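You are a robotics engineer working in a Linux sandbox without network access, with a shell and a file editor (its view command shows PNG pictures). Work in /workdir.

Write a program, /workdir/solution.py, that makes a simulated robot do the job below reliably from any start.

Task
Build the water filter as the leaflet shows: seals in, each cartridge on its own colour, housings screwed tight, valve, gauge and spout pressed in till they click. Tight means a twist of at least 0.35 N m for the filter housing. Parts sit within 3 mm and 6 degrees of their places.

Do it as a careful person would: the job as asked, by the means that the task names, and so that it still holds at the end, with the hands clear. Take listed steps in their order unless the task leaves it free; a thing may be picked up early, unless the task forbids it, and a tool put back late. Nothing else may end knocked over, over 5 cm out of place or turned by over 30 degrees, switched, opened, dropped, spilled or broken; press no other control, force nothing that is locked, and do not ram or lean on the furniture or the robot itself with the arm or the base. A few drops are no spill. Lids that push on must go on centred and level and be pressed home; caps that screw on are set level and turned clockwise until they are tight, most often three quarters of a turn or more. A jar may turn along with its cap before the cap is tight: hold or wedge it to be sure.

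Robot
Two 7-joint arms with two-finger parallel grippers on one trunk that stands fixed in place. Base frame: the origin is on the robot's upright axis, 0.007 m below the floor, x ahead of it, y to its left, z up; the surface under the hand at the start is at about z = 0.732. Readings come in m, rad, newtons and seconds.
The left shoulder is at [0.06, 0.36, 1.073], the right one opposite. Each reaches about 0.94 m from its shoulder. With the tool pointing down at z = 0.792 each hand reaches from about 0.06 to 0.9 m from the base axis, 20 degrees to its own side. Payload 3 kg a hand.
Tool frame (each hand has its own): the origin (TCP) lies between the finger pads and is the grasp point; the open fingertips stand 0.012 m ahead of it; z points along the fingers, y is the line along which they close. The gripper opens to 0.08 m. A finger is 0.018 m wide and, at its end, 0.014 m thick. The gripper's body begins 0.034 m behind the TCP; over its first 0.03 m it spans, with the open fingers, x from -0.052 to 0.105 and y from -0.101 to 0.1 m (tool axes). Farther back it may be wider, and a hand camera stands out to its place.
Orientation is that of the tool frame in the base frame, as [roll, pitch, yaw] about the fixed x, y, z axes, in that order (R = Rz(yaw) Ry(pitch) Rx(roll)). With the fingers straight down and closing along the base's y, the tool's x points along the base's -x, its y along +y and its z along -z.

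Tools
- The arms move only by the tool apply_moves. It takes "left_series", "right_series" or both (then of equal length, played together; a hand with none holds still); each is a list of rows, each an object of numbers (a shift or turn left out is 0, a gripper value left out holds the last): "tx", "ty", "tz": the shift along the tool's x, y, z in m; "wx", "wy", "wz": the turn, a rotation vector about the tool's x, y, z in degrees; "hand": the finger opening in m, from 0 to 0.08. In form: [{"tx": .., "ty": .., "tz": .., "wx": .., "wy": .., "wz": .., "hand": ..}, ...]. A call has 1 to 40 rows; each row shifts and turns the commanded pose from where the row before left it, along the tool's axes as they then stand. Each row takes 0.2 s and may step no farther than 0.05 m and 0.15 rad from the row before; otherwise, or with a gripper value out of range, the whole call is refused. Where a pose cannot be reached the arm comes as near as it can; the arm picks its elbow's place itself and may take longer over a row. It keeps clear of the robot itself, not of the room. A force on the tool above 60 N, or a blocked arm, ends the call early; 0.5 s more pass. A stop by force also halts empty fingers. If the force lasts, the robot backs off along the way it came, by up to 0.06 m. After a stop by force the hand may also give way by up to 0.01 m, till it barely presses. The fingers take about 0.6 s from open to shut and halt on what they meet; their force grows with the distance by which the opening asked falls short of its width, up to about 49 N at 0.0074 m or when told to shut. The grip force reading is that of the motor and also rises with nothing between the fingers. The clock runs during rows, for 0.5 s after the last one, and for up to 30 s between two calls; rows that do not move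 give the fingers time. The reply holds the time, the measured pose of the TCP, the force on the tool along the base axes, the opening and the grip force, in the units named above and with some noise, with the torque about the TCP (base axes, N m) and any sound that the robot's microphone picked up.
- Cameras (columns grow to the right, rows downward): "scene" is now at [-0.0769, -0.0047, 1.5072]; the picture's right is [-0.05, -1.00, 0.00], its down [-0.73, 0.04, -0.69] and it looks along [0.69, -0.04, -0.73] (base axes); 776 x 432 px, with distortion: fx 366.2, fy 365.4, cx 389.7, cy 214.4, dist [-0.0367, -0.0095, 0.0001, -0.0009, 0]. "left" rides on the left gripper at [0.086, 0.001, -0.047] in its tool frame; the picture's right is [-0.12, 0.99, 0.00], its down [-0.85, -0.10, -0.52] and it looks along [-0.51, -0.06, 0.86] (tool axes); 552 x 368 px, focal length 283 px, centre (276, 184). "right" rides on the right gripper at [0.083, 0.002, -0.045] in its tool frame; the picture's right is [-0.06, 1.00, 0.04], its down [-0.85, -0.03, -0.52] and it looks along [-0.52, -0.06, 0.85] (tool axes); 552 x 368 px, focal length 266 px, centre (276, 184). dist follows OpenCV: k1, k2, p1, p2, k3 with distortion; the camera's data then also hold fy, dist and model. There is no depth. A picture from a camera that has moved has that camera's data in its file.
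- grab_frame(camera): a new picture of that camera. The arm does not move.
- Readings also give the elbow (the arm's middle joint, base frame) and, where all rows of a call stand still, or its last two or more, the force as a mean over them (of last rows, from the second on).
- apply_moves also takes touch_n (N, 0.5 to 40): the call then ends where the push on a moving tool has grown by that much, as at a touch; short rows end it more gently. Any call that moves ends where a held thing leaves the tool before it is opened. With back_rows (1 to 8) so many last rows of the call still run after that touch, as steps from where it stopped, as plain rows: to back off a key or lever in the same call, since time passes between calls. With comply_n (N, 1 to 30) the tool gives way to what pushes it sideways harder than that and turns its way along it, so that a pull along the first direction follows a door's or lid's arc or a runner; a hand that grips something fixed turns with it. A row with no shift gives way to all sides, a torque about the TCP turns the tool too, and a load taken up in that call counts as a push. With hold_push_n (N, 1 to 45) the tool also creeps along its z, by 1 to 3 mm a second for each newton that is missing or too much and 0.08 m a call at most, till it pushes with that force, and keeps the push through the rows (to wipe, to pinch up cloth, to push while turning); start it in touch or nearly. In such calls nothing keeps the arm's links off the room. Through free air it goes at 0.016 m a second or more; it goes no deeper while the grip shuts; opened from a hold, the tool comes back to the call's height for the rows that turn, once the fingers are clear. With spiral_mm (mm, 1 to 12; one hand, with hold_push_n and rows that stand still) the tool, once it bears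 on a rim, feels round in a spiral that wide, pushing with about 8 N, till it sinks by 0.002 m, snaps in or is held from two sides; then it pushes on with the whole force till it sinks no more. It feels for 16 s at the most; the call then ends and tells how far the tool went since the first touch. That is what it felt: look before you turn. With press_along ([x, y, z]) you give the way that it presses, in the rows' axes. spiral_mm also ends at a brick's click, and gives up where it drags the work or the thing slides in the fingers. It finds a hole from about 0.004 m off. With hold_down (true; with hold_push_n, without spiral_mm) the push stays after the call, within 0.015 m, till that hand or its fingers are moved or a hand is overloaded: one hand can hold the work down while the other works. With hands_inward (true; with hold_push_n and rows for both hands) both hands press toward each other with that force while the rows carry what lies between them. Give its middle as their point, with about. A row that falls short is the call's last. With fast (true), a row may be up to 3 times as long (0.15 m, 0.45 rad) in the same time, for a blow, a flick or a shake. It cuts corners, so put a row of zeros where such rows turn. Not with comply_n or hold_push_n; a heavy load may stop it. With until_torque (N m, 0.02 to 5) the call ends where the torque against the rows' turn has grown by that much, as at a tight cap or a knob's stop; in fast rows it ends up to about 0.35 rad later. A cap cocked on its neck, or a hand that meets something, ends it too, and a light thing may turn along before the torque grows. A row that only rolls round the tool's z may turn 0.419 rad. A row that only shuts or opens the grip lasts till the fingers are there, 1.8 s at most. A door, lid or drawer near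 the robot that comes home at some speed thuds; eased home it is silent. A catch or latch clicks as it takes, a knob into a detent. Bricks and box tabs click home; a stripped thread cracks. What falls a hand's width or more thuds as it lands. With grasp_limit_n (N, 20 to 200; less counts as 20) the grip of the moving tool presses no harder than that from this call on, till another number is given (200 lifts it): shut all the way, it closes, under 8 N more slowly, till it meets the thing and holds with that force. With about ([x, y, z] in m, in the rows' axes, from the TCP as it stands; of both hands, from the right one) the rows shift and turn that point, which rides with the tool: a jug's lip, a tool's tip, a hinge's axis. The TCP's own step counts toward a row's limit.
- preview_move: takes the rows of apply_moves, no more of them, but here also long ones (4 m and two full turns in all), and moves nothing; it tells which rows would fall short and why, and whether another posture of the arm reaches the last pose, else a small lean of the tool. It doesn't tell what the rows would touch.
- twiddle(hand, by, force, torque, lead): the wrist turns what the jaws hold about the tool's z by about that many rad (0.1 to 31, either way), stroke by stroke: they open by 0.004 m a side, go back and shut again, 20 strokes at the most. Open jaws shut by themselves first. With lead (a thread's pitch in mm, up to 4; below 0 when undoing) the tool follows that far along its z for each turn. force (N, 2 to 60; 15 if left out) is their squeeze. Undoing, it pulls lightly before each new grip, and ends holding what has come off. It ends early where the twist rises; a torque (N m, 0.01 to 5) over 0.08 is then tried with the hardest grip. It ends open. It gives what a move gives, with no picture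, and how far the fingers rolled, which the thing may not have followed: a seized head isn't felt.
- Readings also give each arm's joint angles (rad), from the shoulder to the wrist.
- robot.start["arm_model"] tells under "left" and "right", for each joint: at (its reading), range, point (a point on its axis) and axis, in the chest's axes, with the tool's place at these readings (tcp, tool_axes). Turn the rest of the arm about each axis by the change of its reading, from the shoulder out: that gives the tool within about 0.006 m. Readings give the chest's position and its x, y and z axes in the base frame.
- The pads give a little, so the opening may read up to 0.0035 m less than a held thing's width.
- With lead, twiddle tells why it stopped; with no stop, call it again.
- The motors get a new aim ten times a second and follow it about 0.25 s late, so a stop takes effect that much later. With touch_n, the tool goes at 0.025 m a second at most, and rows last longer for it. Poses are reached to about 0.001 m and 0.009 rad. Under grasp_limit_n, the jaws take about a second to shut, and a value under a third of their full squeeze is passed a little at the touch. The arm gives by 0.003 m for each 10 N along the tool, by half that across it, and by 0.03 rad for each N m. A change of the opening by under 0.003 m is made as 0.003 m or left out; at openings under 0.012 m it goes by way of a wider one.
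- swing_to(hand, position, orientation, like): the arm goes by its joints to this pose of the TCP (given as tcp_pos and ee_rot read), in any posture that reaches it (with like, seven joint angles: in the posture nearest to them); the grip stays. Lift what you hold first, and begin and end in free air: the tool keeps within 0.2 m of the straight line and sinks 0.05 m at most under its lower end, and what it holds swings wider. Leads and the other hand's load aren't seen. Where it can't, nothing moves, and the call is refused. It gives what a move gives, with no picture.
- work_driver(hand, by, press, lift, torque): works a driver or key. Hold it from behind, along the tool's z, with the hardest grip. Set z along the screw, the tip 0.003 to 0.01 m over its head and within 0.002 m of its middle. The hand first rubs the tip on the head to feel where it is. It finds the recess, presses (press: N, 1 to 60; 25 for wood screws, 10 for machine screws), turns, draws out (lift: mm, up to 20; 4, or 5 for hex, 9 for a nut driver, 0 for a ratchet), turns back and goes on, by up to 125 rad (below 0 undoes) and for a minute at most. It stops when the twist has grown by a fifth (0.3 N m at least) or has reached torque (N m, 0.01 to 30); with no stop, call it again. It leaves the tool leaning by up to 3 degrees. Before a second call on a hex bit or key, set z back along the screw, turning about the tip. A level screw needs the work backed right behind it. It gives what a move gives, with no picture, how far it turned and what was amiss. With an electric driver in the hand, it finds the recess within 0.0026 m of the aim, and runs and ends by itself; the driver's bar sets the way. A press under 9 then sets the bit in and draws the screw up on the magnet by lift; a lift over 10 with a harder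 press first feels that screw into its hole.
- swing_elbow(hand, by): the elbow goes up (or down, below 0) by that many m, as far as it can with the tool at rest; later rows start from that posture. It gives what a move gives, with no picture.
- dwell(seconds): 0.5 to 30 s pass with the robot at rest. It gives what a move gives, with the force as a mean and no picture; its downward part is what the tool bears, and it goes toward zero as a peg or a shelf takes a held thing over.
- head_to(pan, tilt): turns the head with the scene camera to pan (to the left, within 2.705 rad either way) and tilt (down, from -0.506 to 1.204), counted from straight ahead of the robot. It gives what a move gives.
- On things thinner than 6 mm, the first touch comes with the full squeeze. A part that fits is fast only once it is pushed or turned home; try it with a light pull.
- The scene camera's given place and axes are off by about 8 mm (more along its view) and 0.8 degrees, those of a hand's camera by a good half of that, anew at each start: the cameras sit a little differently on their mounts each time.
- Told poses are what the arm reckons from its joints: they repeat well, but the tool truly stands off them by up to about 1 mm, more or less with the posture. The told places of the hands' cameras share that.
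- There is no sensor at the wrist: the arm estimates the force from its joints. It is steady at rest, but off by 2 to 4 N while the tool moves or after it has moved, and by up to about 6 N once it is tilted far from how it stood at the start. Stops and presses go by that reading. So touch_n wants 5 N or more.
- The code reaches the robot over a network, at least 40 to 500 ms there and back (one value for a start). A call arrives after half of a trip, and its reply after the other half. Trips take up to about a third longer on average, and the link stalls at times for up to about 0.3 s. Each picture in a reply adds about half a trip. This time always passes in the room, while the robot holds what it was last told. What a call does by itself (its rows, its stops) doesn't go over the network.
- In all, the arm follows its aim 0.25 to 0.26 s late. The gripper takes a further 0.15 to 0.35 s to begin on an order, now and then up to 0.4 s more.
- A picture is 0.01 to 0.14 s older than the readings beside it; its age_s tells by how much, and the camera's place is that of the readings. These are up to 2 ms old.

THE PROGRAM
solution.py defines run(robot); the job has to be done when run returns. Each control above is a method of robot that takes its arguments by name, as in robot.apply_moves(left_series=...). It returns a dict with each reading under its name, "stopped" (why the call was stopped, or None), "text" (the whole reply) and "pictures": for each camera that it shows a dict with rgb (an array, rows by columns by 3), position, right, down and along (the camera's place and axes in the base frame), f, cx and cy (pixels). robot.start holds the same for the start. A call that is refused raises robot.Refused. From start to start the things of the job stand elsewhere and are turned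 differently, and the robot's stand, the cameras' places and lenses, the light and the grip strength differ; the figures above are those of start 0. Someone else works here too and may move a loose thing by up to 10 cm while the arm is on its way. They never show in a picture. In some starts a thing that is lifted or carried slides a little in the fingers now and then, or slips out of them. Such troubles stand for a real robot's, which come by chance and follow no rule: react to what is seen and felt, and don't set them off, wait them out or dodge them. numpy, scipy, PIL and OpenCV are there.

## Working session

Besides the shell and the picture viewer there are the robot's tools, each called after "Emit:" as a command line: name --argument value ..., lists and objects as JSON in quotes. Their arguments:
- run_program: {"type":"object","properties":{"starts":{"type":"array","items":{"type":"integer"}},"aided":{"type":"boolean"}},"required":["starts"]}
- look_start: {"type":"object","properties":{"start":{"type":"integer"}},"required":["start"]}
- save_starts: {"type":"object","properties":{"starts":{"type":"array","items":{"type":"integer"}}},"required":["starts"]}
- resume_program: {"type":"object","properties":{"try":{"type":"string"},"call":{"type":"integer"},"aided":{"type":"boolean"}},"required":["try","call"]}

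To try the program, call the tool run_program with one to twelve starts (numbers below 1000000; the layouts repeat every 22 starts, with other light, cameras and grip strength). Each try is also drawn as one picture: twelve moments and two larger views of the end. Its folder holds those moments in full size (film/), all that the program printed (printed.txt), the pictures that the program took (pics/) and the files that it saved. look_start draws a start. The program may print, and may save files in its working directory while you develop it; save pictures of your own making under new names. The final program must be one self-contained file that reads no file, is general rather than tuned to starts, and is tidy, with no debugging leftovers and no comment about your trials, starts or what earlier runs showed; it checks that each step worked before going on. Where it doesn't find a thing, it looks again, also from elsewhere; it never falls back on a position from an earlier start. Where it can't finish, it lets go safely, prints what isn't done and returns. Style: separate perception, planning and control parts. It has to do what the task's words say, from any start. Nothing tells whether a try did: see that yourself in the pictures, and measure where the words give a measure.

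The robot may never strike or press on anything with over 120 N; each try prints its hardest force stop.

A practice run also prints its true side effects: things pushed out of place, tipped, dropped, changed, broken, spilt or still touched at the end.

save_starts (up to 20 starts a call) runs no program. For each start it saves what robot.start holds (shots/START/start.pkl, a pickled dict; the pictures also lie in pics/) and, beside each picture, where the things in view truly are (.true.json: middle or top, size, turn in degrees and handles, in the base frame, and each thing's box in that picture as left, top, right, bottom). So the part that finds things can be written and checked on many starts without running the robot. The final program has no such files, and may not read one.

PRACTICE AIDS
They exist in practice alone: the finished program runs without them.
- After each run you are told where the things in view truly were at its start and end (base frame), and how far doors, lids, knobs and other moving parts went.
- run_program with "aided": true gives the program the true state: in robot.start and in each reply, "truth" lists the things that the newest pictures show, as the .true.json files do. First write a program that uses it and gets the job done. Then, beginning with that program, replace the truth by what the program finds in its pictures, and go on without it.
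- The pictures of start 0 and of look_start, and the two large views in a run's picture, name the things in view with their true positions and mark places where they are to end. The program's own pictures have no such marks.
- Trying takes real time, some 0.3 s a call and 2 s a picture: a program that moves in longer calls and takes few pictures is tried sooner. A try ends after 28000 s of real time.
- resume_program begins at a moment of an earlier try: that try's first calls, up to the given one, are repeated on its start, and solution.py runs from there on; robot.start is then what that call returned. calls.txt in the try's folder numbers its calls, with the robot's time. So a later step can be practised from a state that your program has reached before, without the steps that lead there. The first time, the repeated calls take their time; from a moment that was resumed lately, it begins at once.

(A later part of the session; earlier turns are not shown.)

```bash
cd /workdir && cat src/a_geom.py src/b_models.py src/c_things.py
```

```text
"""Builds the water filter: seals, cartridges, housings, then valve, gauge and spout.

The file has five parts: geometry, models, perception, planning and control.
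Lengths are in metres and angles in radians. A pose is a 4 x 4 matrix; most helpers also take stacks of them.
"""
import heapq
import itertools
from dataclasses import dataclass, field, replace
from functools import cache, cached_property, partial

import cv2
import numpy as np
from scipy import ndimage
from scipy.spatial import Delaunay
from scipy.spatial.transform import Rotation

# ======================================================================================
# Geometry
# ======================================================================================

EX, EY, EZ = np.eye(3)
MM = 0.001
DEG = np.pi / 180
HANDS = ("left", "right")


def mm(*values):
    return np.array(values, float) * MM


def norm(v):
    return np.sqrt(np.einsum("...i,...i", v, v))


def unit(v):
    v = np.asarray(v, float)
    return v / np.maximum(norm(v), 1e-12)[..., None]


def wrap(angle):
    return (angle + np.pi) % (2 * np.pi) - np.pi


def circle(count):
    return np.arange(count) * 2 * np.pi / count


def other(hand):
    return HANDS[1 - HANDS.index(hand)]


def rotation(vector):
    vector = np.array(vector, float)
    return Rotation.from_rotvec(vector.reshape(-1, 3)).as_matrix().reshape(vector.shape + (3,))


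def rotvec(matrix):
    return Rotation.from_matrix(np.array(matrix)).as_rotvec()


def about(axis, angles):
    """Rotation matrices about one unit axis."""
    cross = np.cross(np.eye(3), axis)
    angles = np.asarray(angles, float)[..., None, None]
    return np.eye(3) + np.sin(angles) * cross + (1 - np.cos(angles)) * (cross @ cross)


def pose(position=(0, 0, 0), axes=np.eye(3)):
    position = np.asarray(position, float)
    result = np.zeros(np.broadcast_shapes(position.shape[:-1], axes.shape[:-2]) + (4, 4))
    result[..., :3, :3], result[..., :3, 3], result[..., 3, 3] = axes, position, 1
    return result


def pose_from_axes(position, axes):
    """A pose from a position and three roughly orthogonal unit axes."""
    return pose(position, Rotation.from_matrix(np.transpose(axes)).as_matrix())


def turned(axis, angles):
    return pose(axes=about(axis, angles))


def flat_pose(x, y, z, yaw=0.0):
    return pose(np.stack(np.broadcast_arrays(x, y, z), -1), about(EZ, yaw))


def shifted(frame, offset):
    return pose(offset) @ frame


def raised(frame, height):
    return shifted(frame, height * EZ)


def backed(tool, distance):
    """The tool's pose drawn back along its fingers."""
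    return tool @ pose(-distance * EZ)


def place(frame):
    return frame[..., :3, 3]


def inverse(frame):
    axes = np.swapaxes(frame[..., :3, :3], -1, -2)
    return pose(-np.einsum("...ij,...j->...i", axes, place(frame)), axes)


def apply(frame, points):
    """Points carried by a pose; a stack of poses gives one set of points for each."""
    moved = np.asarray(points) @ np.swapaxes(frame[..., :3, :3], -1, -2)
    return moved + (place(frame) if frame.ndim == 2 else place(frame)[..., None, :])


def axes_along(z):
    """Right-handed axes with the given z."""
    z = unit(z)
    x = unit(np.cross(np.where(np.abs(z[..., 1:2]) < 0.9, EY, EX), z))
    return np.stack([x, np.cross(z, x), z], -1)


def heading(angle):
    return np.stack([np.cos(angle), np.sin(angle), np.zeros_like(angle)], -1)


def bearing(vector):
    return np.arctan2(vector[..., 1], vector[..., 0])


def angle_between(a, b):
    return np.arccos(np.clip(np.einsum("...i,...i", unit(a), unit(b)), -1, 1))


def angle_about(axis, u, v):
    """The turn about the axis that brings u over v."""
    return np.arctan2(np.cross(u, v) @ axis, np.einsum("...i,...i", u, v) - (u @ axis) * (v @ axis))


def blend(a, b, share):
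    """The poses that lie the given shares of the way from a to b."""
    share = np.asarray(share, float)[..., None]
    axes = rotation(share * rotvec(b[:3, :3] @ a[:3, :3].T)) @ a[:3, :3]
    return pose(place(a) + share * (place(b) - place(a)), axes)


def gap(a, b):
    """Distance and angle between two poses."""
    return norm(place(a) - place(b)), norm(rotvec(np.swapaxes(a[..., :3, :3], -1, -2) @ b[..., :3, :3]))


def slab(origin, direction, half):
    """Ray parameters at which rays enter and leave the space between -half and half."""
    direction = np.where(np.abs(direction) < 1e-12, 1e-12, direction)
    a, b = (-half - origin) / direction, (half - origin) / direction
    return np.minimum(a, b), np.maximum(a, b)


def pipe(origin, direction, radius):
    """Ray parameters at which rays enter and leave an endless cylinder round z."""
    a = np.maximum((direction[..., :2] ** 2).sum(-1), 1e-12)
    b = (origin[..., :2] * direction[..., :2]).sum(-1)
    root = b * b - a * ((origin[..., :2] ** 2).sum(-1) - radius ** 2)
    span = np.sqrt(np.maximum(root, 0))
    return np.where(root > 0, (-b - span) / a, np.inf), np.where(root > 0, (-b + span) / a, -np.inf)


def spread(half, spacing):
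    """Evenly spaced values from -half to half."""
    return np.linspace(-half, half, int(np.ceil(2 * half / spacing - 1e-9)) + 1)


def centres(half, step):
    """Middles of the equal pieces, about a step long, into which -half .. half is cut."""
    count = max(1, int(2 * half / step))
    return ((np.arange(count) + 0.5) / count * 2 - 1) * half


class Solid:
    """A simple body with its own frame and a colour's name. Balls are rows of x, y, z and radius."""

    def __init__(self, frame, colour):
        self.frame, self.local, self.colour = frame, inverse(frame), colour

    def first_hit(self, origin, direction):
        """Ray parameter of the first hit, or infinity."""
        return self.hit(apply(self.local, origin), direction @ self.local[:3, :3].T)

    def distance(self, points):
        return self.local_distance(apply(self.local, points))

    def lowest(self, frame):
        up, height = (frame @ self.frame)[2, :3], (frame @ self.frame)[2, 3]
        return height - self.extent(up)

    def contour(self, eye, step):
        """Points and tangents of the edges and outlines that may show from the eye."""
        points, tangents = self.local_contour(apply(self.local, eye), step)
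        return apply(self.frame, points), tangents @ self.frame[:3, :3].T

    def balls(self):
        """Balls that roughly fill the body."""
        points, radius = self.local_balls()
        return np.column_stack([apply(self.frame, points), np.full(len(points), radius)])


class Cylinder(Solid):
    def __init__(self, start, end, radius, colour, bore=0.0, rims=(-1, 1)):
        start, end = np.asarray(start, float), np.asarray(end, float)
        super().__init__(pose((start + end) / 2, axes_along(end - start)), colour)
        self.half, self.radius, self.bore, self.rims = norm(end - start) / 2, radius, bore, rims

    def hit(self, origin, direction):
        near, far = pipe(origin, direction, self.radius)
        low, high = slab(origin[..., 2], direction[..., 2], self.half)
        near, far = np.maximum(np.maximum(near, low), 0), np.minimum(far, high)
        if self.bore:
            enter, leave = pipe(origin, direction, self.bore)
            near = np.where((enter <= near) & (near < leave), leave, near)
        return np.where(near < far, near, np.inf)

    def extent(self, direction):
        return self.half * abs(direction[2]) + self.radius * norm(direction[:2])

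    def local_distance(self, points):
        out = np.hypot(points[..., 0], points[..., 1])
        radial = np.maximum(out - self.radius, self.bore - out) if self.bore else out - self.radius
        axial = np.abs(points[..., 2]) - self.half
        return np.hypot(np.maximum(radial, 0), np.maximum(axial, 0)) + np.minimum(np.maximum(radial, axial), 0)

    def local_contour(self, eye, step):
        points, tangents = [np.zeros((0, 3))], [np.zeros((0, 3))]
        for radius, side in itertools.product(filter(None, (self.radius, self.bore)), self.rims):
            angles = circle(max(8, int(2 * np.pi * radius / step)))
            points.append(radius * heading(angles) + side * self.half * EZ)
            tangents.append(heading(angles + np.pi / 2))
        out = np.hypot(eye[0], eye[1])
        for side in (-1, 1) if out > self.radius else ():
            edge = self.radius * heading(bearing(eye) + side * np.arccos(self.radius / out))
            points.append(edge + centres(self.half, step)[:, None] * EZ)
            tangents.append(np.tile(EZ, (len(points[-1]), 1)))
        return np.vstack(points), np.vstack(tangents)

    def local_balls(self):
        radius = min(self.radius, max(self.half, 4 * MM))
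        ring = (self.radius - radius) * heading(circle(8 if self.radius > radius else 1))
        heights = spread(max(self.half - 0.6 * radius, 0), max(radius, 10 * MM))
        return (ring + heights[:, None, None] * EZ).reshape(-1, 3), radius


class Box(Solid):
    def __init__(self, low, high, colour, frame=np.eye(4)):
        low, high = np.asarray(low, float), np.asarray(high, float)
        super().__init__(frame @ pose((low + high) / 2), colour)
        self.half = np.abs(high - low) / 2

    def hit(self, origin, direction):
        near, far = slab(origin, direction, self.half)
        near, far = np.maximum(near.max(-1), 0), far.min(-1)
        return np.where(near < far, near, np.inf)

    def extent(self, direction):
        return self.half @ np.abs(direction)

    def local_distance(self, points):
        out = np.abs(points) - self.half
        return norm(np.maximum(out, 0)) + np.minimum(out.max(-1), 0)

    def local_contour(self, eye, step):
        points, tangents = [], []
        for axis, a, b in itertools.product(range(3), (-1, 1), (-1, 1)):
            along, first, second = np.roll(np.eye(3), -axis, axis=0)
            points.append((a * first + b * second) * self.half + centres(self.half[axis], step)[:, None] * along)
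            tangents.append(np.tile(along, (len(points[-1]), 1)))
        return np.vstack(points), np.vstack(tangents)

    def local_balls(self):
        radius = self.half.min()
        lines = [spread(half - radius, max(2 * radius, 10 * MM, half / 5)) for half in self.half]
        return np.array(list(itertools.product(*lines))), radius


class RoundedBox(Box):
    FACETS = np.vstack([np.roll(heading(circle(12)[1:6]), axis, axis=1) for axis in range(3)])

    def __init__(self, low, high, radius, colour):
        super().__init__(low, high, colour)
        self.radius, self.core = radius, self.half - radius

    def hit(self, origin, direction):
        near, far = slab(origin @ self.FACETS.T, direction @ self.FACETS.T, np.abs(self.FACETS) @ self.core + self.radius)
        near, far = np.maximum(near.max(-1), 0), far.min(-1)
        return np.where(near < far, near, np.inf)

    def local_contour(self, eye, step):
        points, tangents = Box(-self.core, self.core, self.colour).local_contour(eye, step)
        outward, normals = np.sign(points) * (1 - tangents), unit(np.cross(tangents, points - eye))
        normals *= np.sign((normals * outward).sum(1, keepdims=True))
        grazed = (normals * outward).min(1) >= 0
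        return (points + self.radius * normals)[grazed], tangents[grazed]


def carried(frame, balls):
    """Balls carried by a pose or a stack of poses."""
    points = apply(frame, balls[..., :3])
    return np.concatenate([points, np.broadcast_to(balls[..., 3:], points.shape[:-1] + (1,))], -1)


def ball_gap(a, b):
    """Least gap between two sets of balls; either may be a stack of sets."""
    if a.ndim > b.ndim and len(a) > 1 and a.size * b.size > 3e7:
        return np.concatenate([ball_gap(half, b) for half in np.array_split(a, 2)])
    square = (a[..., :3] ** 2).sum(-1)[..., None] + (b[..., :3] ** 2).sum(-1)[..., None, :]
    square -= 2 * a[..., :3] @ np.swapaxes(b[..., :3], -1, -2)
    return (np.sqrt(np.maximum(square, 0)) - a[..., 3:] - b[..., None, :, 3]).min((-1, -2))


def hidden_by_balls(eye, points, balls):
    """Tells for each point whether a ball lies between it and the eye (one eye, or one for each point)."""
    ray = points - eye
    length = norm(ray)[..., None]
    to_ball = balls[:, :3] - np.asarray(eye)[..., None, :]
    along = np.clip((to_ball @ ray[..., None])[..., 0] / length, 0, length)
    return ((to_ball ** 2).sum(-1) - 2 * along * (to_ball @ ray[..., None])[..., 0] / length + along ** 2
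            < balls[:, 3] ** 2).any(-1)


# ======================================================================================
# Models: the robot
# ======================================================================================

MAX_OPENING = 80 * MM


def ball_grid(xs, ys, zs, radius):
    return mm(*[(x, y, z, radius) for x in xs for y in ys for z in zs])


# In the tool's frame; the finger's y counts outward from the face of its pad.
FINGER_BALLS = np.vstack([ball_grid((-6.5, 6.5), (2.5, 11.5), (9.5, -3.5), 2.5), ball_grid((-2, 2), (7,), (4,), 7),
                          ball_grid((-3, 3), (13,), (-11,), 7), ball_grid((-3, 3), (17,), (-20, -28), 8)])
CAMERA_BALLS = mm((93, 0, -66, 25), (68, 0, -79, 11), (50, 0, -87, 11))
PALM_BALLS = np.vstack([ball_grid((-9, 9), np.linspace(-92, 92, 11), (-46,), 13),
                        ball_grid((0,), np.linspace(-80, 80, 7), (-68, -93), 26),
                        ball_grid((-42,), (-6, 6), (-55, -73), 14), ball_grid((-22, 22), (-22, 22), (-124,), 20),
                        ball_grid((0,), (-70, 70), (-133,), 27), ball_grid((0,), (0,), (-100,), 34),
                        ball_grid((0,), (0,), (-150, -180, -210, -240), 52)])
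TRUNK_BALLS = np.vstack([ball_grid((0,), (-120, 120), (700, 850, 1000), 170), ball_grid((-50,), (0,), (1250, 1450), 150)])


def finger_balls(opening):
    """Both fingers' balls in the tool's frame, for one opening or an array of them."""
    one = FINGER_BALLS + np.asarray(opening)[..., None, None] * np.array([0, 0.5, 0, 0])
    return np.concatenate([one, one * (1, -1, 1, 1)], -2)


def hand_balls(opening):
    fingers = finger_balls(opening)
    rigid = np.vstack([PALM_BALLS, CAMERA_BALLS])
    return np.concatenate([fingers, np.broadcast_to(rigid, fingers.shape[:-2] + rigid.shape)], -2)


class Arm:
    """Kinematics of one arm, as a product of turns about its joints' axes."""

    SWIVELS = np.array([0, 4, -4, 10, -10, 18, -18, 28, -28, 40, -40, 55, -55, 75, -75, 100, -100, 135, -135, 180]) * DEG
    LEVERS = np.array([0.75, 0.75, 0.5, 0.55, 0.25, 0.25, 0.12])
    STRAIGHT_ELBOW = 0.47

    def __init__(self, start, hand):
        model = start["arm_model"][hand]
        chest = pose_from_axes(start["chest position"], start["chest axes"])
        self.zero, self.limits = np.array(model["at"]), np.array(model["range"])
        self.points, self.axes = apply(chest, model["point"]), unit(np.array(model["axis"]) @ chest[:3, :3].T)
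        self.zero_tool = chest @ pose_from_axes(model["tcp"], model["tool_axes"])
        self.shoulder, elbow, wrist = self.points[[1, 3, 5]]
< truncated lines 377-440 >
...o(self.axes[2], upper_arm.shape), upper_arm)

    def strain(self, joints):
        """How awkward postures are; infinite at the joints' limits and for a straight arm."""
        room = np.minimum(joints - self.limits[:, 0], self.limits[:, 1] - joints)
        room[..., 3] = np.minimum(room[..., 3], joints[..., 3] - self.STRAIGHT_ELBOW)
        cost = 0.2 * joints[..., 0] ** 2 + 0.25 * joints[..., 2] ** 2 + 0.12 * joints[..., 4] ** 2
        cost += 12 * (np.maximum(0.5 - room, 0) ** 2).sum(-1)
        return np.where(room.min(-1) > 0.14, cost, np.inf)

    def travel(self, a, b):
        """About how far the arm's farthest point goes between two postures."""
        return norm((a - b) * self.LEVERS)


# ======================================================================================
# Models: the things
# ======================================================================================

DOWN = np.diag([-1.0, 1.0, -1.0, 1.0])

# Red, green and blue as multiples of the table's.
PALETTE = {"table": (1, 1, 1), "white": (2.1, 2.05, 2.1), "black": (0.35, 0.35, 0.35), "blue": (0.55, 0.85, 1.55),
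           "red": (1.4, 0.6, 0.6), "orange": (1.7, 1.0, 0.5), "wood": (1.5, 1.15, 0.88), "brass": (1.35, 1.05, 0.55),
           "paper": (1.8, 1.75, 1.75), "clear": (1, 1, 1), "metal": (0.65, 0.65, 0.65)}
COLOURS, TONES = list(PALETTE), np.array(list(PALETTE.values()))


def post(z0, z1, radius, colour, x=0, y=0, bore=0, rims=(-1, 1)):
    """An upright cylinder, given in millimetres."""
    return Cylinder(mm(x, y, z0), mm(x, y, z1), radius * MM, colour, bore * MM, rims)


def lying(tilt, height, roll=0.0):
    """The pose of a thing that lies with its axis tipped towards +x and its origin at the given height."""
    return pose(height * EZ) @ turned(EY, tilt) @ turned(EZ, roll)


@dataclass(eq=False)
class Grasp:
    """The tool's pose on a thing. To take a flat thing it aims lower by the sink, so that the fingertips touch down."""
    frame: np.ndarray
    width: float
    opening: float
    cost: float = 0.0
    sink: float = 0.0

    @property
    def tilt(self):
        return angle_between(self.frame[:3, 2], -EZ)

    @property
    def release(self):
        """The opening at which the fingers just let go."""
        return min(self.width + 8 * MM, 2.05 * self.width, MAX_OPENING)


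def grasps_at(point, width, turns, tilts, short=0.0, cost=0.0, play=9, lean=0):
    """Grasps whose fingers close level round a point; in millimetres and degrees.

    At no turn they close along y. A tilt takes the hand away from the thing's z axis, and it stays short of that axis.
    A lean turns all of this about x.
    """
    centre = pose(mm(*point)) @ turned(EX, lean * DEG)
    return [Grasp(centre @ turned(EZ, turn * DEG) @ pose(np.sign(tilt) * short * MM * EX) @ turned(EY, tilt * DEG) @ DOWN,
                  width * MM, min((width + 2 * play) * MM, MAX_OPENING), cost + 0.3 * abs(tilt * DEG))
            for turn, tilt in itertools.product(turns, tilts)]


def both_ways(*values):
    return sorted({sign * value for value in values for sign in (-1, 1)})


def wall_grasps():
    """Pinches on a seal's wall, with the lowest corner of the fingers level with its underside."""
    result = []
    for side, tilt in itertools.product((-1, 1), np.array(both_ways(0, 12, 24, 36)) * DEG):
        corner = 7 * np.tanh(tilt / (15 * DEG))
        height = 0.8 + (9 - abs(corner)) * abs(np.sin(tilt))
        frame = pose(mm(0, side * 25.5, height)) @ turned(EY, tilt) @ DOWN @ pose(mm(corner, 0, -12))
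        result.append(Grasp(frame, 6 * MM, 16 * MM, 8 * tilt ** 2, 1.8 * MM))
    return result


def valve_grasps(turns, tilts, **options):
    """Grasps between the end of the valve's outlet and the far side of its body."""
    result = []
    for turn in turns:
        across = heading((turn % 180 + 90) * DEG)
        outlet, body = np.array([-24, 5.5 * np.sign(across[1].round(6)), 0]), -9 * across
        result += grasps_at((outlet + body) / 2 + 36 * EZ, (outlet - body) @ across, (turn,), tilts, play=7, **options)
    return result


@dataclass(eq=False)
class Kind:
    """What a thing looks like, how it may rest on the table and how it may be held. Its origin is at its foot."""
    name: str
    solids: list
    rests: list
    holds: list = field(default_factory=list)
    round: bool = False
    usual: int = 2
    wobble: float = 0.01
    bulk: list = field(default_factory=list)
    gleams: list = field(default_factory=list)

    def __post_init__(self):
        self.rests = [shifted(rest, -apply(rest, self.middle) * (1, 1, 0)) for rest in self.rests]

    @cached_property
    def balls(self):
        return np.vstack([solid.balls() for solid in self.solids])

    @cached_property
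    def middle(self):
        return (self.balls[:, :3].min(0) + self.balls[:, :3].max(0)) / 2

    @cached_property
    def corners(self):
        points, radii = self.balls[:, :3], self.balls[:, 3:]
        return np.array(list(itertools.product(*zip((points - radii).min(0), (points + radii).max(0)))))

    @cached_property
    def reach(self):
        return (norm(self.balls[:, :3] - self.middle) + 1.5 * self.balls[:, 3]).max()

    @cached_property
    def mark(self):
        """The solid whose colour tells most."""
        return min(self.solids, key=lambda solid: solid.colour == "white")

    @cached_property
    def grain(self):
        """How finely it has to be searched for."""
        return max(2.5 * MM, self.reach / 28)

    def distance(self, points):
        return np.min([solid.distance(points) for solid in self.solids + self.bulk], axis=0)

    def lowest(self, frame):
        """The height of its lowest point."""
        return min(solid.lowest(frame) for solid in self.solids)

    def room(self, balls):
        return (self.distance(balls[..., :3]) - balls[..., 3]).min(-1)

    @cached_property
    def grasps(self):
        """The holds at which nothing but the pads touches the thing."""
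        return [grasp for grasp in self.holds
                if self.room(carried(grasp.frame, finger_balls(grasp.width + 3 * MM))) > -1.2 * MM
                and self.room(carried(grasp.frame, np.vstack([PALM_BALLS, CAMERA_BALLS]))) > 3 * MM]

    def spins(self, frame, count=72):
        """All poses that mean the same for this kind."""
        return frame @ turned(EZ, circle(count if self.round else 1))


SOCKETS = {"black": mm(0, 22, 0), "white": mm(-86, 22, 0), "orange": mm(86, 22, 0)}
PORTS = {"valve": mm(-115, -44, 0), "gauge": mm(-43, -44, 0), "spout": mm(115, -44, 0)}
COLLAR_TOP, REST_TOP, HOUSING_HEIGHT = mm(42, 14, 128)


def base_solids():
    solids = [RoundedBox(mm(-134.5, -63.5, 4), mm(134.5, 63.5, 28), 4 * MM, "white")]
    for colour, (x, y, _) in SOCKETS.items():
        solids += [post(28, 42, 36, "white", x / MM, y / MM, bore=31.3, rims=(1,)), post(28, 47.5, 6.2, colour, x / MM, y / MM)]
    return solids + [post(28, 44, 10.8, colour, x / MM, y / MM) for colour, (x, y, _) in zip(("blue", "black", "metal"), PORTS.values())]


def spout_solids(colour, share=1.0, y=0.0):
    bend = [mm(30 - 30 * np.cos(angle), y, 121.5 + 30 * np.sin(angle)) for angle in np.linspace(0, np.pi, 9)]
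    line = [mm(0, y, 48), *bend, mm(60, y, 113)]
    return ([post(0, 18, 4.75 * share, colour, y=y), post(18, 48, 9 * share, colour, y=1.5 * y)]
            + [Cylinder(a, b, 4.5 * MM * share, colour, rims=()) for a, b in zip(line, line[1:])])


def bend_grasps():
    """Grasps from the side all round the spout's bend, for when it lies flat."""
    return [replace(grasp, frame=pose(mm(30, 0, 121.5)) @ turned(EY, angle * DEG) @ grasp.frame) for angle in range(0, 181, 30)
            for grasp in grasps_at((-30, 0, 0), 9, (90, 270), both_ways(70, 90, 110), short=9, cost=1 + angle / 60)]


ALL_ROUND = range(0, 360, 30)
ANY_TILT = both_ways(0, 10, 20, 30, 42, 54, 66, 78, 90)
SOME_TILT = both_ways(20, 30, 42, 54, 66)
STEEP_TILT = both_ways(42, 54, 66, 78, 90, 105, 120)
FROM_BELOW = both_ways(105, 120, 135, 148)

BASE = Kind("base", base_solids(), [np.eye(4)],
            [grasp for x in (0, -86, 86) for grasp in
             grasps_at((x, 22, 44), 72, range(0, 360, 15), both_ways(0, 12, 24, 36), cost=abs(x) / 100)]
            + [grasp for port in PORTS.values() for grasp in
               grasps_at(port / MM + 45 * EZ, 21.6, range(0, 360, 20), both_ways(0, 18, 36), cost=2.5)])
SEAL = Kind("seal", [post(0, 4, 28.5, "red", bore=22.5)], [pose(REST_TOP * EZ), np.eye(4)], wall_grasps(), round=True)
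CARTRIDGES = {colour: Kind(f"{colour} cartridge", [post(0, 100, 19.5, colour, bore=7)], [np.eye(4), lying(np.pi / 2, 19.5 * MM)],
                           grasps_at((0, 0, 86), 39, (0,), ANY_TILT, play=12)
                           + grasps_at((0, 0, 92), 39, (0,), STEEP_TILT, short=9, cost=0.8)
                           + grasps_at((0, 0, 60), 39, (0,), STEEP_TILT, cost=0.3, play=12), round=True, usual=1)
              for colour in SOCKETS}
HOUSING = Kind("housing", [post(108, 126.5, 28.3, "blue"), post(126.5, 128, 26.5, "blue", rims=()),
                           post(12, 15, 28.7, "blue", bore=27.5), post(0, 108, 28.5, "clear", rims=(-1,))],
               [lying(np.pi / 2, 28.7 * MM), np.eye(4), lying(np.pi, HOUSING_HEIGHT)],
               grasps_at((0, 0, 119), 58, (0,), ANY_TILT, short=2, play=11)
               + [grasp for height in (95, 70) for grasp in
                  grasps_at((0, 0, height), 57.4, (0,), STEEP_TILT, short=6, cost=0.2, play=11)]
               + grasps_at((0, 0, 30), 57.4, (0,), FROM_BELOW, short=6, cost=1.5, play=11), round=True)
VALVE = Kind("valve", [post(0, 18, 4.75, "white"), post(18, 45, 9, "white"), Box(mm(-16, -3.5, 46), mm(7, 3.5, 53), "blue"),
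                       Cylinder(mm(-24, 0, 35), mm(-7, 0, 35), 5.5 * MM, "white", rims=(-1,))],
             [lying(np.pi / 2, 9 * MM, side * np.pi / 2) for side in (-1, 1)] + [lying(np.pi / 2, 9 * MM)],
             grasps_at((0, 0, 36), 18, (0, 180), ANY_TILT) + grasps_at((0, 0, 36), 18, (0, 180), STEEP_TILT, short=6.5, cost=0.2)
             + valve_grasps((90, 270), ANY_TILT, cost=0.2) + valve_grasps((90, 270), STEEP_TILT, short=6.5, cost=0.3)
             + grasps_at((0, 0, 36), 18, both_ways(17, 163), SOME_TILT, cost=0.6)
             + valve_grasps(both_ways(45, 60, 75, 105, 120, 135), SOME_TILT, cost=0.9)
             + valve_grasps((90, 270), both_ways(135, 148), short=6.5, cost=0.8)
             + grasps_at((0, 0, 6), 9.5, (0, 90, 180, 270), both_ways(78, 90) + FROM_BELOW, short=6.5, cost=0.8, play=7))
GAUGE = Kind("gauge", [post(25, 43, 17, "black"), post(43, 43.5, 15.3, "white", rims=(1,)), post(0, 18, 4.75, "brass"),
                       post(18, 25, 7.6, "brass")],
             [lying(66 * DEG, 4.3 * MM), lying(np.pi / 2, 17 * MM), lying(np.pi, 43.5 * MM)],
             grasps_at((0, 0, 36), 34, (0,), ANY_TILT + both_ways(105, 120))
             + grasps_at((0, 0, 35), 34, (0,), STEEP_TILT, short=6, cost=0.4, play=6)
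             + grasps_at((0, -22, 34), 18.5, (0, 180), both_ways(0, 15, 30), short=6, cost=1, play=7, lean=90), round=True)
DIAL_MARKS = mm(0, 0, 43.5) + MM * np.vstack([np.arange(2, 11)[:, None] * heading(210 * DEG),
                                              11.8 * heading(np.arange(-30, 211, 30) * DEG)])
SPOUT = Kind("spout", spout_solids("metal"),
             [lying(tilt * DEG, height * MM, side * roll * DEG) for tilt, height, roll in
              ((92.5, 11, 88.5), (101.5, 37, 87), (80, 5, 90), (92.5, 33, 88.5), (92.5, 11, 113), (104, 37, 113)) for side in (-1, 1)],
             [grasp for turn, cost in ((0, 0), (180, 1.5)) for grasp in grasps_at((0, 0, 127), 9, (turn,), both_ways(0, 15, 30, 45), cost=cost)]
             + grasps_at((0, 0, 112), 9, ALL_ROUND, STEEP_TILT, cost=0.4)
             + grasps_at((0, 0, 36), 18, ALL_ROUND, STEEP_TILT, short=7, cost=0.4) + bend_grasps(),
             gleams=[spout_solids("white", 0.48, y) for y in both_ways(2.7)])
BLOCK = Kind("block", [Box(mm(-22, -100, 4), mm(22, 100, 22), "wood"), Box(mm(-30, -100, 0), mm(30, 100, 4), "wood")], [np.eye(4)])
SPOUT_IN_BLOCK = turned(EZ, circle(2)) @ pose(mm(-1, 70, 6.5)) @ turned(EY, 3 * DEG)
REST = Kind("rest", [Box(mm(-125, -12.5, 0), mm(125, 12.5, 14), "wood")], [np.eye(4)])
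BOARD = pose(mm(0, -96, 1)) @ turned(EX, -29.5 * DEG)
LEAFLET = Kind("leaflet", [Box(mm(-210, 0, 0), mm(210, 2, 303), "paper", BOARD),
                           Box(mm(-210, -94, 0), mm(210, 96, 2), "paper")], [np.eye(4)],
               bulk=[Box(mm(-140, -30, 0), mm(140, 0, 240), "paper", pose(mm(0, 96, 0)) @ turned(EX, 10 * DEG)),
                     Box(mm(-210, -94, 0), mm(210, 96, 12), "paper")])
UNSEEN = Kind("space not yet seen", [Box((0.22, -0.9, 0), (1.4, 0.9, 0.29), "clear")], [np.eye(4)])


@dataclass(eq=False)
class Thing:
    kind: Kind
    pose: np.ndarray

    @property
    def middle(self):
        return apply(self.pose, self.kind.middle)

    @property
    def looks(self):
        """The solids that show. Of chrome that lies flat, only the gleam along its top does."""
        up = self.pose[2, 1]
        return self.kind.gleams[int(up > 0)] if self.kind.gleams and abs(up) > 0.8 else self.kind.solids

    def overlaps(self, thing):
        if thing.kind is self.kind and norm(thing.middle - self.middle) < 0.65 * self.kind.reach:
            return True
        balls = carried(inverse(thing.pose) @ self.pose, self.kind.balls)
        return np.mean(thing.kind.distance(balls[:, :3]) < np.maximum(balls[:, 3] - 8 * MM, 0.5 * MM)) > 0.12


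@dataclass(eq=False)
class Seat:
    """Where a part belongs on the base.

    The heights are those of its foot: at the end, at rest by itself, surely inside, at the entry, and clear of everything.
    """
    name: str
    kind: Kind
    spot: np.ndarray
    home: float
    loose: float
    inside: float
    mouth: float
    clear: float

    def frame(self, base, height):
        return base.pose @ pose(self.spot + height * EZ)

    def distance(self, base, thing):
        """How far a thing's middle is from this seat's axis."""
        return norm((thing.middle - place(self.frame(base, 0)))[:2])

    def holds(self, base, part, leeway=1.0):
        """Tells whether a part stands upright in this seat, at whatever depth."""
        miss = inverse(self.frame(base, 0)) @ part.pose
        return norm(miss[:2, 3]) < 3.2 * MM * leeway and angle_between(miss[:3, 2], EZ) < 6 * DEG * leeway


FITTINGS = (VALVE, GAUGE, SPOUT)
SEATS = [*(Seat(f"seal at the {colour} spigot", SEAL, spot, *mm(28, 41.5, 100, 43, 100)) for colour, spot in SOCKETS.items()),
         *(Seat(f"{colour} cartridge", CARTRIDGES[colour], spot, *mm(28, 28, 39, 50, 135)) for colour, spot in SOCKETS.items()),
         *(Seat(f"housing at the {colour} spigot", HOUSING, spot, *mm(32, 38, 38.5, 41, 150)) for colour, spot in SOCKETS.items()),
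         *(Seat(kind.name, kind, PORTS[kind.name], *mm(28, 30, 36, 44, clear)) for kind, clear in zip(FITTINGS, (100, 100, 165)))]
```

```bash
cd /workdir && cat src/u_scout.py
```

```text
class Mover:
    """Takes the arms through free space."""

    def __init__(self, rig, planner):
        self.rig, self.planner = rig, planner

    def follow(self, hand, joints, tool=None):
        route = self.planner.route(hand, joints)
        for index, posture in enumerate(route or (), 1):
            self.rig.swing(hand, posture, tool if index == len(route) else None)
        return route is not None

    def park(self, hand):
        limb, rest = self.rig.limbs[hand], self.planner.rest_posture(hand)
        return limb.arm.travel(limb.joints, rest) < 0.05 or self.follow(hand, rest)

    def go(self, hand, joints, tool, then=()):
        """Goes to a posture. The other arm makes way, also for the postures that come then."""
        limbs = self.rig.limbs
        crowded = ball_gap(limbs[hand].balls(np.vstack([joints, *then])), limbs[other(hand)].balls()).min() < 0.012
        if crowded or not self.follow(hand, joints, tool):
            aside = self.park(other(hand)) or self.park(hand) and self.park(other(hand))
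            if not (aside and self.follow(hand, joints, tool)):
                raise Failure(f"the {hand} arm finds no way")


NOMINAL_TABLE = 0.73
WHOLE_TABLE, WORK_AREA = ((0.22, -0.95), (1.2, 0.95)), ((0.25, -0.72), (1.05, 0.65))
STOCK = {BLOCK: 1, SEAL: 3, REST: 1, HOUSING: 3, **dict.fromkeys(CARTRIDGES.values(), 1), VALVE: 1, GAUGE: 1, SPOUT: 1}
SLIDES = np.array([np.eye(4), *pose(9 * MM * np.array([EX, -EX, EZ, -EZ, 2 * EZ])), *turned(EY, np.array(both_ways(12, 24)) * DEG)])
BARRELS = (HOUSING, *CARTRIDGES.values())


def in_hand(limb):
    """The doubt about a load's pose. Pads on both sides of the spout's bend leave it no play but between them."""
    if limb.load.kind is SPOUT:
        flat = abs(limb.grasp.frame[1, 1]) > 0.9 and limb.grasp.frame[2, 3] > 0.118
        return Unknown(limb.load, (4, 0.4, 4), (0.3, 8, 1) if flat and limb.grasp.tilt < 55 * DEG else (4, 8, 4), limb.tool)
    lean = 1 if limb.load.kind in BARRELS else 3
    return Unknown(limb.load, (5, 1, 5), (lean, 8, lean), limb.tool)


def held_frame(limb):
    """The pose of a load in the tool's frame. A barrel's axis can only lie midway between the pads."""
    frame = inverse(limb.grasp.frame)
    if limb.load.kind in BARRELS:
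        frame = pose(axes=rotation(np.cross(frame[:3, 2], unit(frame[:3, 2] * (1, 0, 1))))) @ frame
        frame[1, 3] = 0
    return frame


class Scout:
    """Takes pictures with the hands' cameras and keeps the world in step with them."""

    def __init__(self, rig, tactician, mover):
        self.rig, self.tactician, self.mover = rig, tactician, mover
        self.planner, self.world = tactician.planner, tactician.world
        self.cameras = {hand: Camera(inverse(limb.tool) @ camera_pose(rig.robot.start["pictures"][hand]))
                        for hand, limb in rig.limbs.items()}

    def view(self, hand):
        limb, camera, picture = self.rig.limbs[hand], self.cameras[hand], self.rig.picture(hand)
        limb.put(camera_pose(picture) @ inverse(camera.mount))
        bare = replace(self.rig.limbs[other(hand)], load=None)
        return View(picture, camera, np.vstack([carried(limb.tool, finger_balls(limb.opening)), bare.balls()]))

    def post(self, hand, points, **wishes):
        """Brings a hand's camera to where it sees the points; tells whether that could be done."""
        stop = self.planner.viewpoint(hand, points, self.cameras[hand].mount, **wishes)
        return stop is not None and self.mover.follow(hand, stop.joints[0], stop.tools[0])

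    def eye(self, hand):
        return self.rig.limbs[hand].tool @ self.cameras[hand].mount

    def survey(self, scatter=0.0):
        """Views from above that cover the table."""
        views = []
        for hand, side in zip(HANDS, (1, -1)):
            self.mover.park(other(hand))
            for x, y in ((0.55, 0.62), (0.45, 0.36), (0.8, 0.36), (0.8, 0.1), (0.45, 0.1)):
                point = (x, side * y - 0.04, self.world.table) + scatter * heading(self.planner.random.uniform(-np.pi, np.pi))
                if self.post(hand, [point], distance=0.43, elevation=85 * DEG):
                    views.append(self.view(hand))
        return views

    def circle(self, hand, points, distance, elevations):
        """Views of some points from several sides, with the camera turned several ways."""
        views, sides, rights = [], [], []
        self.mover.park(other(hand))
        for elevation in elevations:
            if self.post(hand, points, distance=distance, elevation=elevation * DEG, unlike=sides, unrolled=rights):
                views.append(self.view(hand))
                sides.append(place(self.eye(hand)) - np.mean(points, axis=0))
                rights.append(self.eye(hand)[:3, 0])
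        return views

    def circle_base(self):
        points = apply(self.world.base.pose, list(SOCKETS.values())) + COLLAR_TOP * EZ
        return [view for hand in HANDS[::-1] for view in self.circle(hand, points, 0.23, (35, 45, 75))]

    def circle_spot(self, spot, distance):
        hand = min(HANDS, key=lambda hand: norm(self.rig.limbs[hand].arm.shoulder - spot))
        return self.circle(hand, [np.minimum(spot, (9, 9, self.world.table + 0.07))], distance, (85, 55, 55))

    def calibrate(self, views, height, *reaches):
        """Finds how the cameras truly sit on the hands, by the base, whose height is in doubt by so much."""
        base, told = self.world.base, [Unknown(camera, 4, 0.4) for camera in self.cameras.values()]
        for reach in reaches:
            fit([on_table(base, 15, 8, height, base.kind.wobble), *told], views, self.world.things, reach * MM)
        level, base.pose = base.pose[2, 3], raised(base.pose, self.world.table - base.pose[2, 3])
        self.world.set_table(level)
        return [View(view.picture, view.camera, view.balls) for view in views]

    def find_base(self, views):
        """Finds the base, and with it the table's height and how the cameras sit; tells whether it was found."""
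        world, results = self.world, []
        world.things, level = [], world.table
        for _, base in Search(views, world, *WORK_AREA).candidates(BASE, [0])[:4]:
            world.things, world.table = [base], level
            for camera in self.cameras.values():
                camera.pose = np.eye(4)
            fit([on_table(base, 30, height=12)], views, [], 25 * MM)
            self.calibrate(views, 12, 15, 5)
            results.append((credit(base, views, []), base, [camera.pose for camera in self.cameras.values()]))
        trust, base, poses = max(results, key=score_of, default=(0, None, None))
        if trust > DOUBTFUL:
            world.things, world.table = [base], base.pose[2, 3]
            for camera, frame in zip(self.cameras.values(), poses):
                camera.pose = frame
        return trust > DOUBTFUL

    def feel_table(self):
        """Finds the table's exact height by a light touch with the fingertips."""
        rig, world, hold = self.rig, self.world, self.tactician.probe()
        if hold:
            rig.grip(hold.hand, hold.grasp.opening)
            self.mover.go(hold.hand, hold.joints[0], hold.tools[0], hold.joints)
            rig.line(hold.hand, raised(hold.tools[1], 12 * MM), touch_n=BUMP)
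            if rig.feel(hold.hand, raised(hold.tools[1], -14 * MM), step=1.2 * MM):
                rig.bear_down(hold.hand, 5)
                error = rig.limbs[hold.hand].tool[2, 3] - hold.tools[1][2, 3]
                world.set_table(world.table + error * (abs(error) < 7 * MM))
            rig.line(hold.hand, hold.tools[0])

    def take_stock(self):
        """Finds everything on the table."""
        world, views = self.world, []
        for hand, tool in self.rig.aims.items():
            if tool[2, 3] < world.table + 0.35:
                self.rig.line(hand, raised(tool, world.table + 0.36 - tool[2, 3]))
        for scatter in (0, 0.08, 0.12):
            world.things, world.table = [Thing(UNSEEN, pose(NOMINAL_TABLE * EZ))], NOMINAL_TABLE
            views += self.survey(scatter)
            for camera in self.cameras.values():
                camera.grey = table_colour([view for view in views if view.camera is camera], world.table)
            if self.find_base(views):
                break
        else:
            raise Failure("the base is not to be seen")
        self.find_missing(self.calibrate(views, 12, 3))
        world.mark_extent()
        views = self.calibrate(self.circle_base() + views, 12, 6, 3)
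        self.feel_table()
        views, earlier, world.things = self.calibrate(views, 0.01, 3, 2), world.things, [world.base]
        self.find_missing(views, earlier)
        world.mark_extent()

    def review(self, spot, seat):
        """Finds everything anew, with a closer look at one spot; gives the part that sits in the seat, if one does."""
        world = self.world
        mouth = place(seat.frame(world.base, seat.mouth))
        close = self.circle_spot(mouth, 0.28)
        views = close + (self.circle_spot(spot, 0.33) if norm((spot - mouth)[:2]) > 0.1 else []) + self.survey(scatter=0.05)
        earlier = [thing for thing in world.things if thing.kind.lowest(thing.pose) < world.table + REST_TOP + 3 * MM]
        base, world.things = world.base, [world.base, *world.mounted]
        self.refind_base(views)
        self.find_missing(views, earlier)
        trust, part = Search(close, world, *WORK_AREA).in_seat(seat)
        complete = len(world.all_of(seat.kind)) == STOCK[seat.kind]
        rival = min(world.loose(seat.kind), key=lambda thing: credit(thing, views, world.things)) if complete else None
        if trust > (credit(rival, views, world.things) if rival else DOUBTFUL):
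            world.forget(rival)
            world.things.append(part)
            return part
        self.track_down(seat.kind, views, spot)
        return next((seal for seal in world.loose(SEAL) if seat.kind is SEAL and seat.distance(base, seal) < 16 * MM), None)

    def refind_base(self, views):
        """Finds the base, with all that sits on it, round the place where it should be."""
        world, base, expected = self.world, self.world.base, self.world.base.pose

        def try_out(frame, *reaches):
            world.move_base(frame)
            for reach in reaches:
                fit_resting(base, views, world.things, reach * MM, shift=1.5 * reach)
                world.follow_base()
            return credit(base, views, world.things), base.pose

        found = [try_out(expected, 8, 3)]
        if found[0][0] < 0.8 * CERTAIN:
            guesses = Search(views, World(world.table), base.middle - 0.25, base.middle + 0.25).candidates(BASE, [0])
            found += [try_out(guess.pose @ turn, 25, 12, 5) for _, guess in guesses[:4] for turn in turned(EZ, circle(2))]
        trust, frame = max(found, key=score_of)
        world.move_base(frame if trust > 0.75 * LIKELY else expected)
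        if base.pose is expected:
            raise Failure("the base is not where it should be")

    def track_down(self, kind, views, spot):
        """Makes sure from close by of the loose things of a kind, and looks round a spot and elsewhere for one that is missing."""
        world = self.world
        for thing in world.loose(kind):
            if credit(thing, views, world.things) < CERTAIN:
                self.relocate(thing)
        if len(world.all_of(kind)) < STOCK[kind]:
            guess = Search(views, world, spot - 0.25, spot + 0.25).find(kind)[1]
            for point in [spot, *([guess.middle] if guess else []), *Search(views, world, *WORK_AREA).patches(kind, 3)]:
                if len(world.all_of(kind)) < STOCK[kind]:
                    self.relocate(Thing(kind, flat_pose(*point[:2], world.table, 0.0) @ kind.rests[0]))

    def relocate(self, thing):
        """Finds a loose part anew from close by, or forgets it; tells whether it was found."""
        kind, views = thing.kind, self.circle_spot(thing.middle, 0.18 + thing.kind.reach)
        self.world.forget(thing)
        reach = 0.16 if kind is SPOUT else 0.11
        search = Search(views, self.world, thing.middle - reach, thing.middle + reach)
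        trust, found = search.best([(1, replace(thing))], tilt=3 * kind.wobble)
        if kind is not SPOUT or trust < DOUBTFUL or thing.pose[2, 2] < 0.9:
            trust, found = max((1.2 * trust, found), search.find(kind), key=score_of)
            if trust < 0.8 * CERTAIN:
                odd_trust, odd = search.tumbled(kind)
                trust, found = max((trust, found), (0.75 * odd_trust, odd), key=score_of)
        if trust > (DOUBTFUL if kind is SPOUT else 0.75 * LIKELY):
            thing.pose = found.pose
            self.world.things.append(thing)
        return thing in self.world.things

    def find_missing(self, views, earlier=()):
        """Finds what is not known; the places of things seen earlier are tried too."""
        world = self.world
        self.find_leaflets(views, CERTAIN)
        for kind, count in STOCK.items():
            for _ in range(count - len(world.all_of(kind))):
                search = Search(views, world, *WORK_AREA)
                unmoved = search.best([(1, replace(thing)) for thing in earlier if thing.kind is kind])
                trust, thing = max(search.in_block() if kind is SPOUT else search.find(kind), unmoved, key=score_of)
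                if trust > DOUBTFUL:
                    world.things.append(thing)
        self.find_leaflets(views, LIKELY)
        world.clutter = Search(views, world, *WHOLE_TABLE).clutter()

    def find_leaflets(self, views, least):
        """Finds the first leaflet, and the second if it has the least credit."""
        for needed in (LIKELY, least)[len(self.world.all_of(LEAFLET)):]:
            trust, leaflet = Search(views, self.world, *WHOLE_TABLE).find(LEAFLET)
            if trust > needed:
                self.world.things.append(leaflet)

    def refresh(self, thing, views, height=1.0):
        """Brings the pose of a thing that lies on the table or sits on the base up to date."""
        world = self.world
        if thing in world.mounted:
            self.refresh(world.base, views)
            fit([on_table(thing, 1, 15, height, 2)], views, world.things, 4 * MM)
            world.mount(thing)
        else:
            fit_resting(thing, views, world.things, 8 * MM)
            world.follow_base()
            if thing.kind is SPOUT:
                self.place_by_block(thing, views)
        if credit(thing, views, world.things) < UNLIKELY and support(thing, views, world.things) < 0.33:
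            raise Failure(f"the {thing.kind.name} is not where it was")

    def place_by_block(self, spout, views):
        """Places a spout that stands in the block by the block, which shows far better than chrome."""
        for block in self.world.all_of(BLOCK):
            fit_resting(block, views, self.world.things, 4 * MM)
            spout.pose = next((frame for frame in block.pose @ SPOUT_IN_BLOCK
                               if norm(apply(frame, SPOUT.middle) - spout.middle) < 9 * MM), spout.pose)

    def base_turn(self, hands, seat, most):
        """Finds how far the base has been turned clockwise about a seat, by the given angle at most; zero if it is hidden."""
        world, views, before = self.world, [self.view(hand) for hand in hands], self.world.base.pose

        def try_out(frame):
            world.move_base(frame)
            return credit(world.base, views, world.things), frame

        angles = np.arange(0, max(most, 0) + 2 * DEG, 1.5 * DEG)
        trust, frame = max(map(try_out, before @ pose(seat.spot) @ turned(EZ, -angles) @ pose(-seat.spot)), key=score_of)
        try_out(frame if trust > 0.7 * DOUBTFUL else before)
        if trust > 0.7 * DOUBTFUL:
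            self.refresh(world.base, views)
        return angle_about(EZ, world.base.pose[:3, 0], before[:3, 0])

    def watch(self, hold, seat):
        """Brings the free hand's camera to where it sees a part enter its seat.

        Gives the means to post it anew for the same purpose, or None if it finds no place.
        """
        heights = mm(2, 14, 80, 120) if seat.kind in BARRELS else mm(2, 14, 40, 150) if seat.kind is SPOUT else mm(2, 14)
        points = place(seat.frame(self.world.base, seat.mouth)) + heights[:, None] * EZ
        own_view = place(hold.tools[1] @ self.cameras[hold.hand].mount) - points[0]
        watcher = partial(self.post, other(hold.hand), points, elevation=28 * DEG, work=hold.joints)
        return watcher if watcher(unlike=[own_view, hold.tools[1][:3, 0]]) else None

    def fit_load(self, limb, views):
        """Fits a load, starting from each of the ways in which it may have slid."""
        load, known, found = limb.load, self.world.things, []
        for frame in limb.tool @ SLIDES @ held_frame(limb):
            load.pose = frame
            fit([in_hand(limb)], views, known, 5 * MM)
            trust = np.mean([support(load, [view], known) for view in views]) * (0.4 + likeness(load, views, known))
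            shift, turn = gap(limb.grasp.frame, inverse(load.pose) @ limb.tool)
            found.append(((trust + 0.15) * np.exp(-shift / 0.05 - turn / (90 * DEG)) - 0.15, load.pose))
        trust, load.pose = max(found, key=score_of)
        if trust < UNLIKELY:
            raise Failure(f"the {load.kind.name} is not to be seen in the fingers")

    def measure_load(self, hand, watcher):
        """Measures how a hand holds its load and where the base stands against it. Chrome is watched from two sides."""
        limb, world = self.rig.limbs[hand], self.world
        load, chrome = limb.load, limb.load.kind is SPOUT
        outside = [self.view(other(hand))] if watcher else []
        if chrome and watcher and watcher(unlike=[place(outside[0].pose) - place(load.pose)] * 2):
            outside.append(self.view(other(hand)))
        views = outside + [self.view(hand)]
        if not chrome:
            self.fit_load(limb, views)
        self.refresh(world.base, views)
        unknowns = [in_hand(limb)] * (not chrome) + [on_table(world.base, 5, 3, 1.5, 0.01)]
        for view in outside:
            view.camera = replace(view.camera)
            unknowns.append(Unknown(view.camera, 0.8, 0.1))
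        fit(unknowns, views, world.things, 3 * MM)
        foot = apply(load.pose, [25 * MM * EZ])
        if chrome and any(view.shows(foot) & world.visible(foot, place(view.pose), view.balls, slack=0.025) for view in views):
            fit_chrome(in_hand(limb), views, world.things)
        load.pose, world.base.pose = raised(np.array([load.pose, world.base.pose]), world.table - world.base.pose[2, 3])
        world.follow_base()
        limb.grasp = replace(limb.grasp, frame=inverse(load.pose) @ limb.tool)
        return views

    def inspect(self, part, seat):
        """Measures from two sides how a part sits in its seat."""
        hand = min(HANDS, key=lambda hand: norm(place(self.rig.limbs[hand].tool) - part.middle))
        views = [self.view(hand)]
        top = apply(part.pose, part.kind.corners.max(0) * EZ)
        if self.post(hand, [top], distance=0.16, elevation=80 * DEG, unlike=[place(self.eye(hand)) - top]):
            views.append(self.view(hand))
        self.refresh(part, views, height=0.1 if part.kind is SPOUT else 5)
        if not seat.holds(self.world.base, part):
            raise Failure(f"the {seat.name} stands askew")
        if part.kind is GAUGE:
            turn = dial_turn(part, views)
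            if turn is None:
                raise Failure("the gauge's needle is not to be seen")
            part.pose = part.pose @ turned(EZ, turn)
            self.world.mount(part)
```

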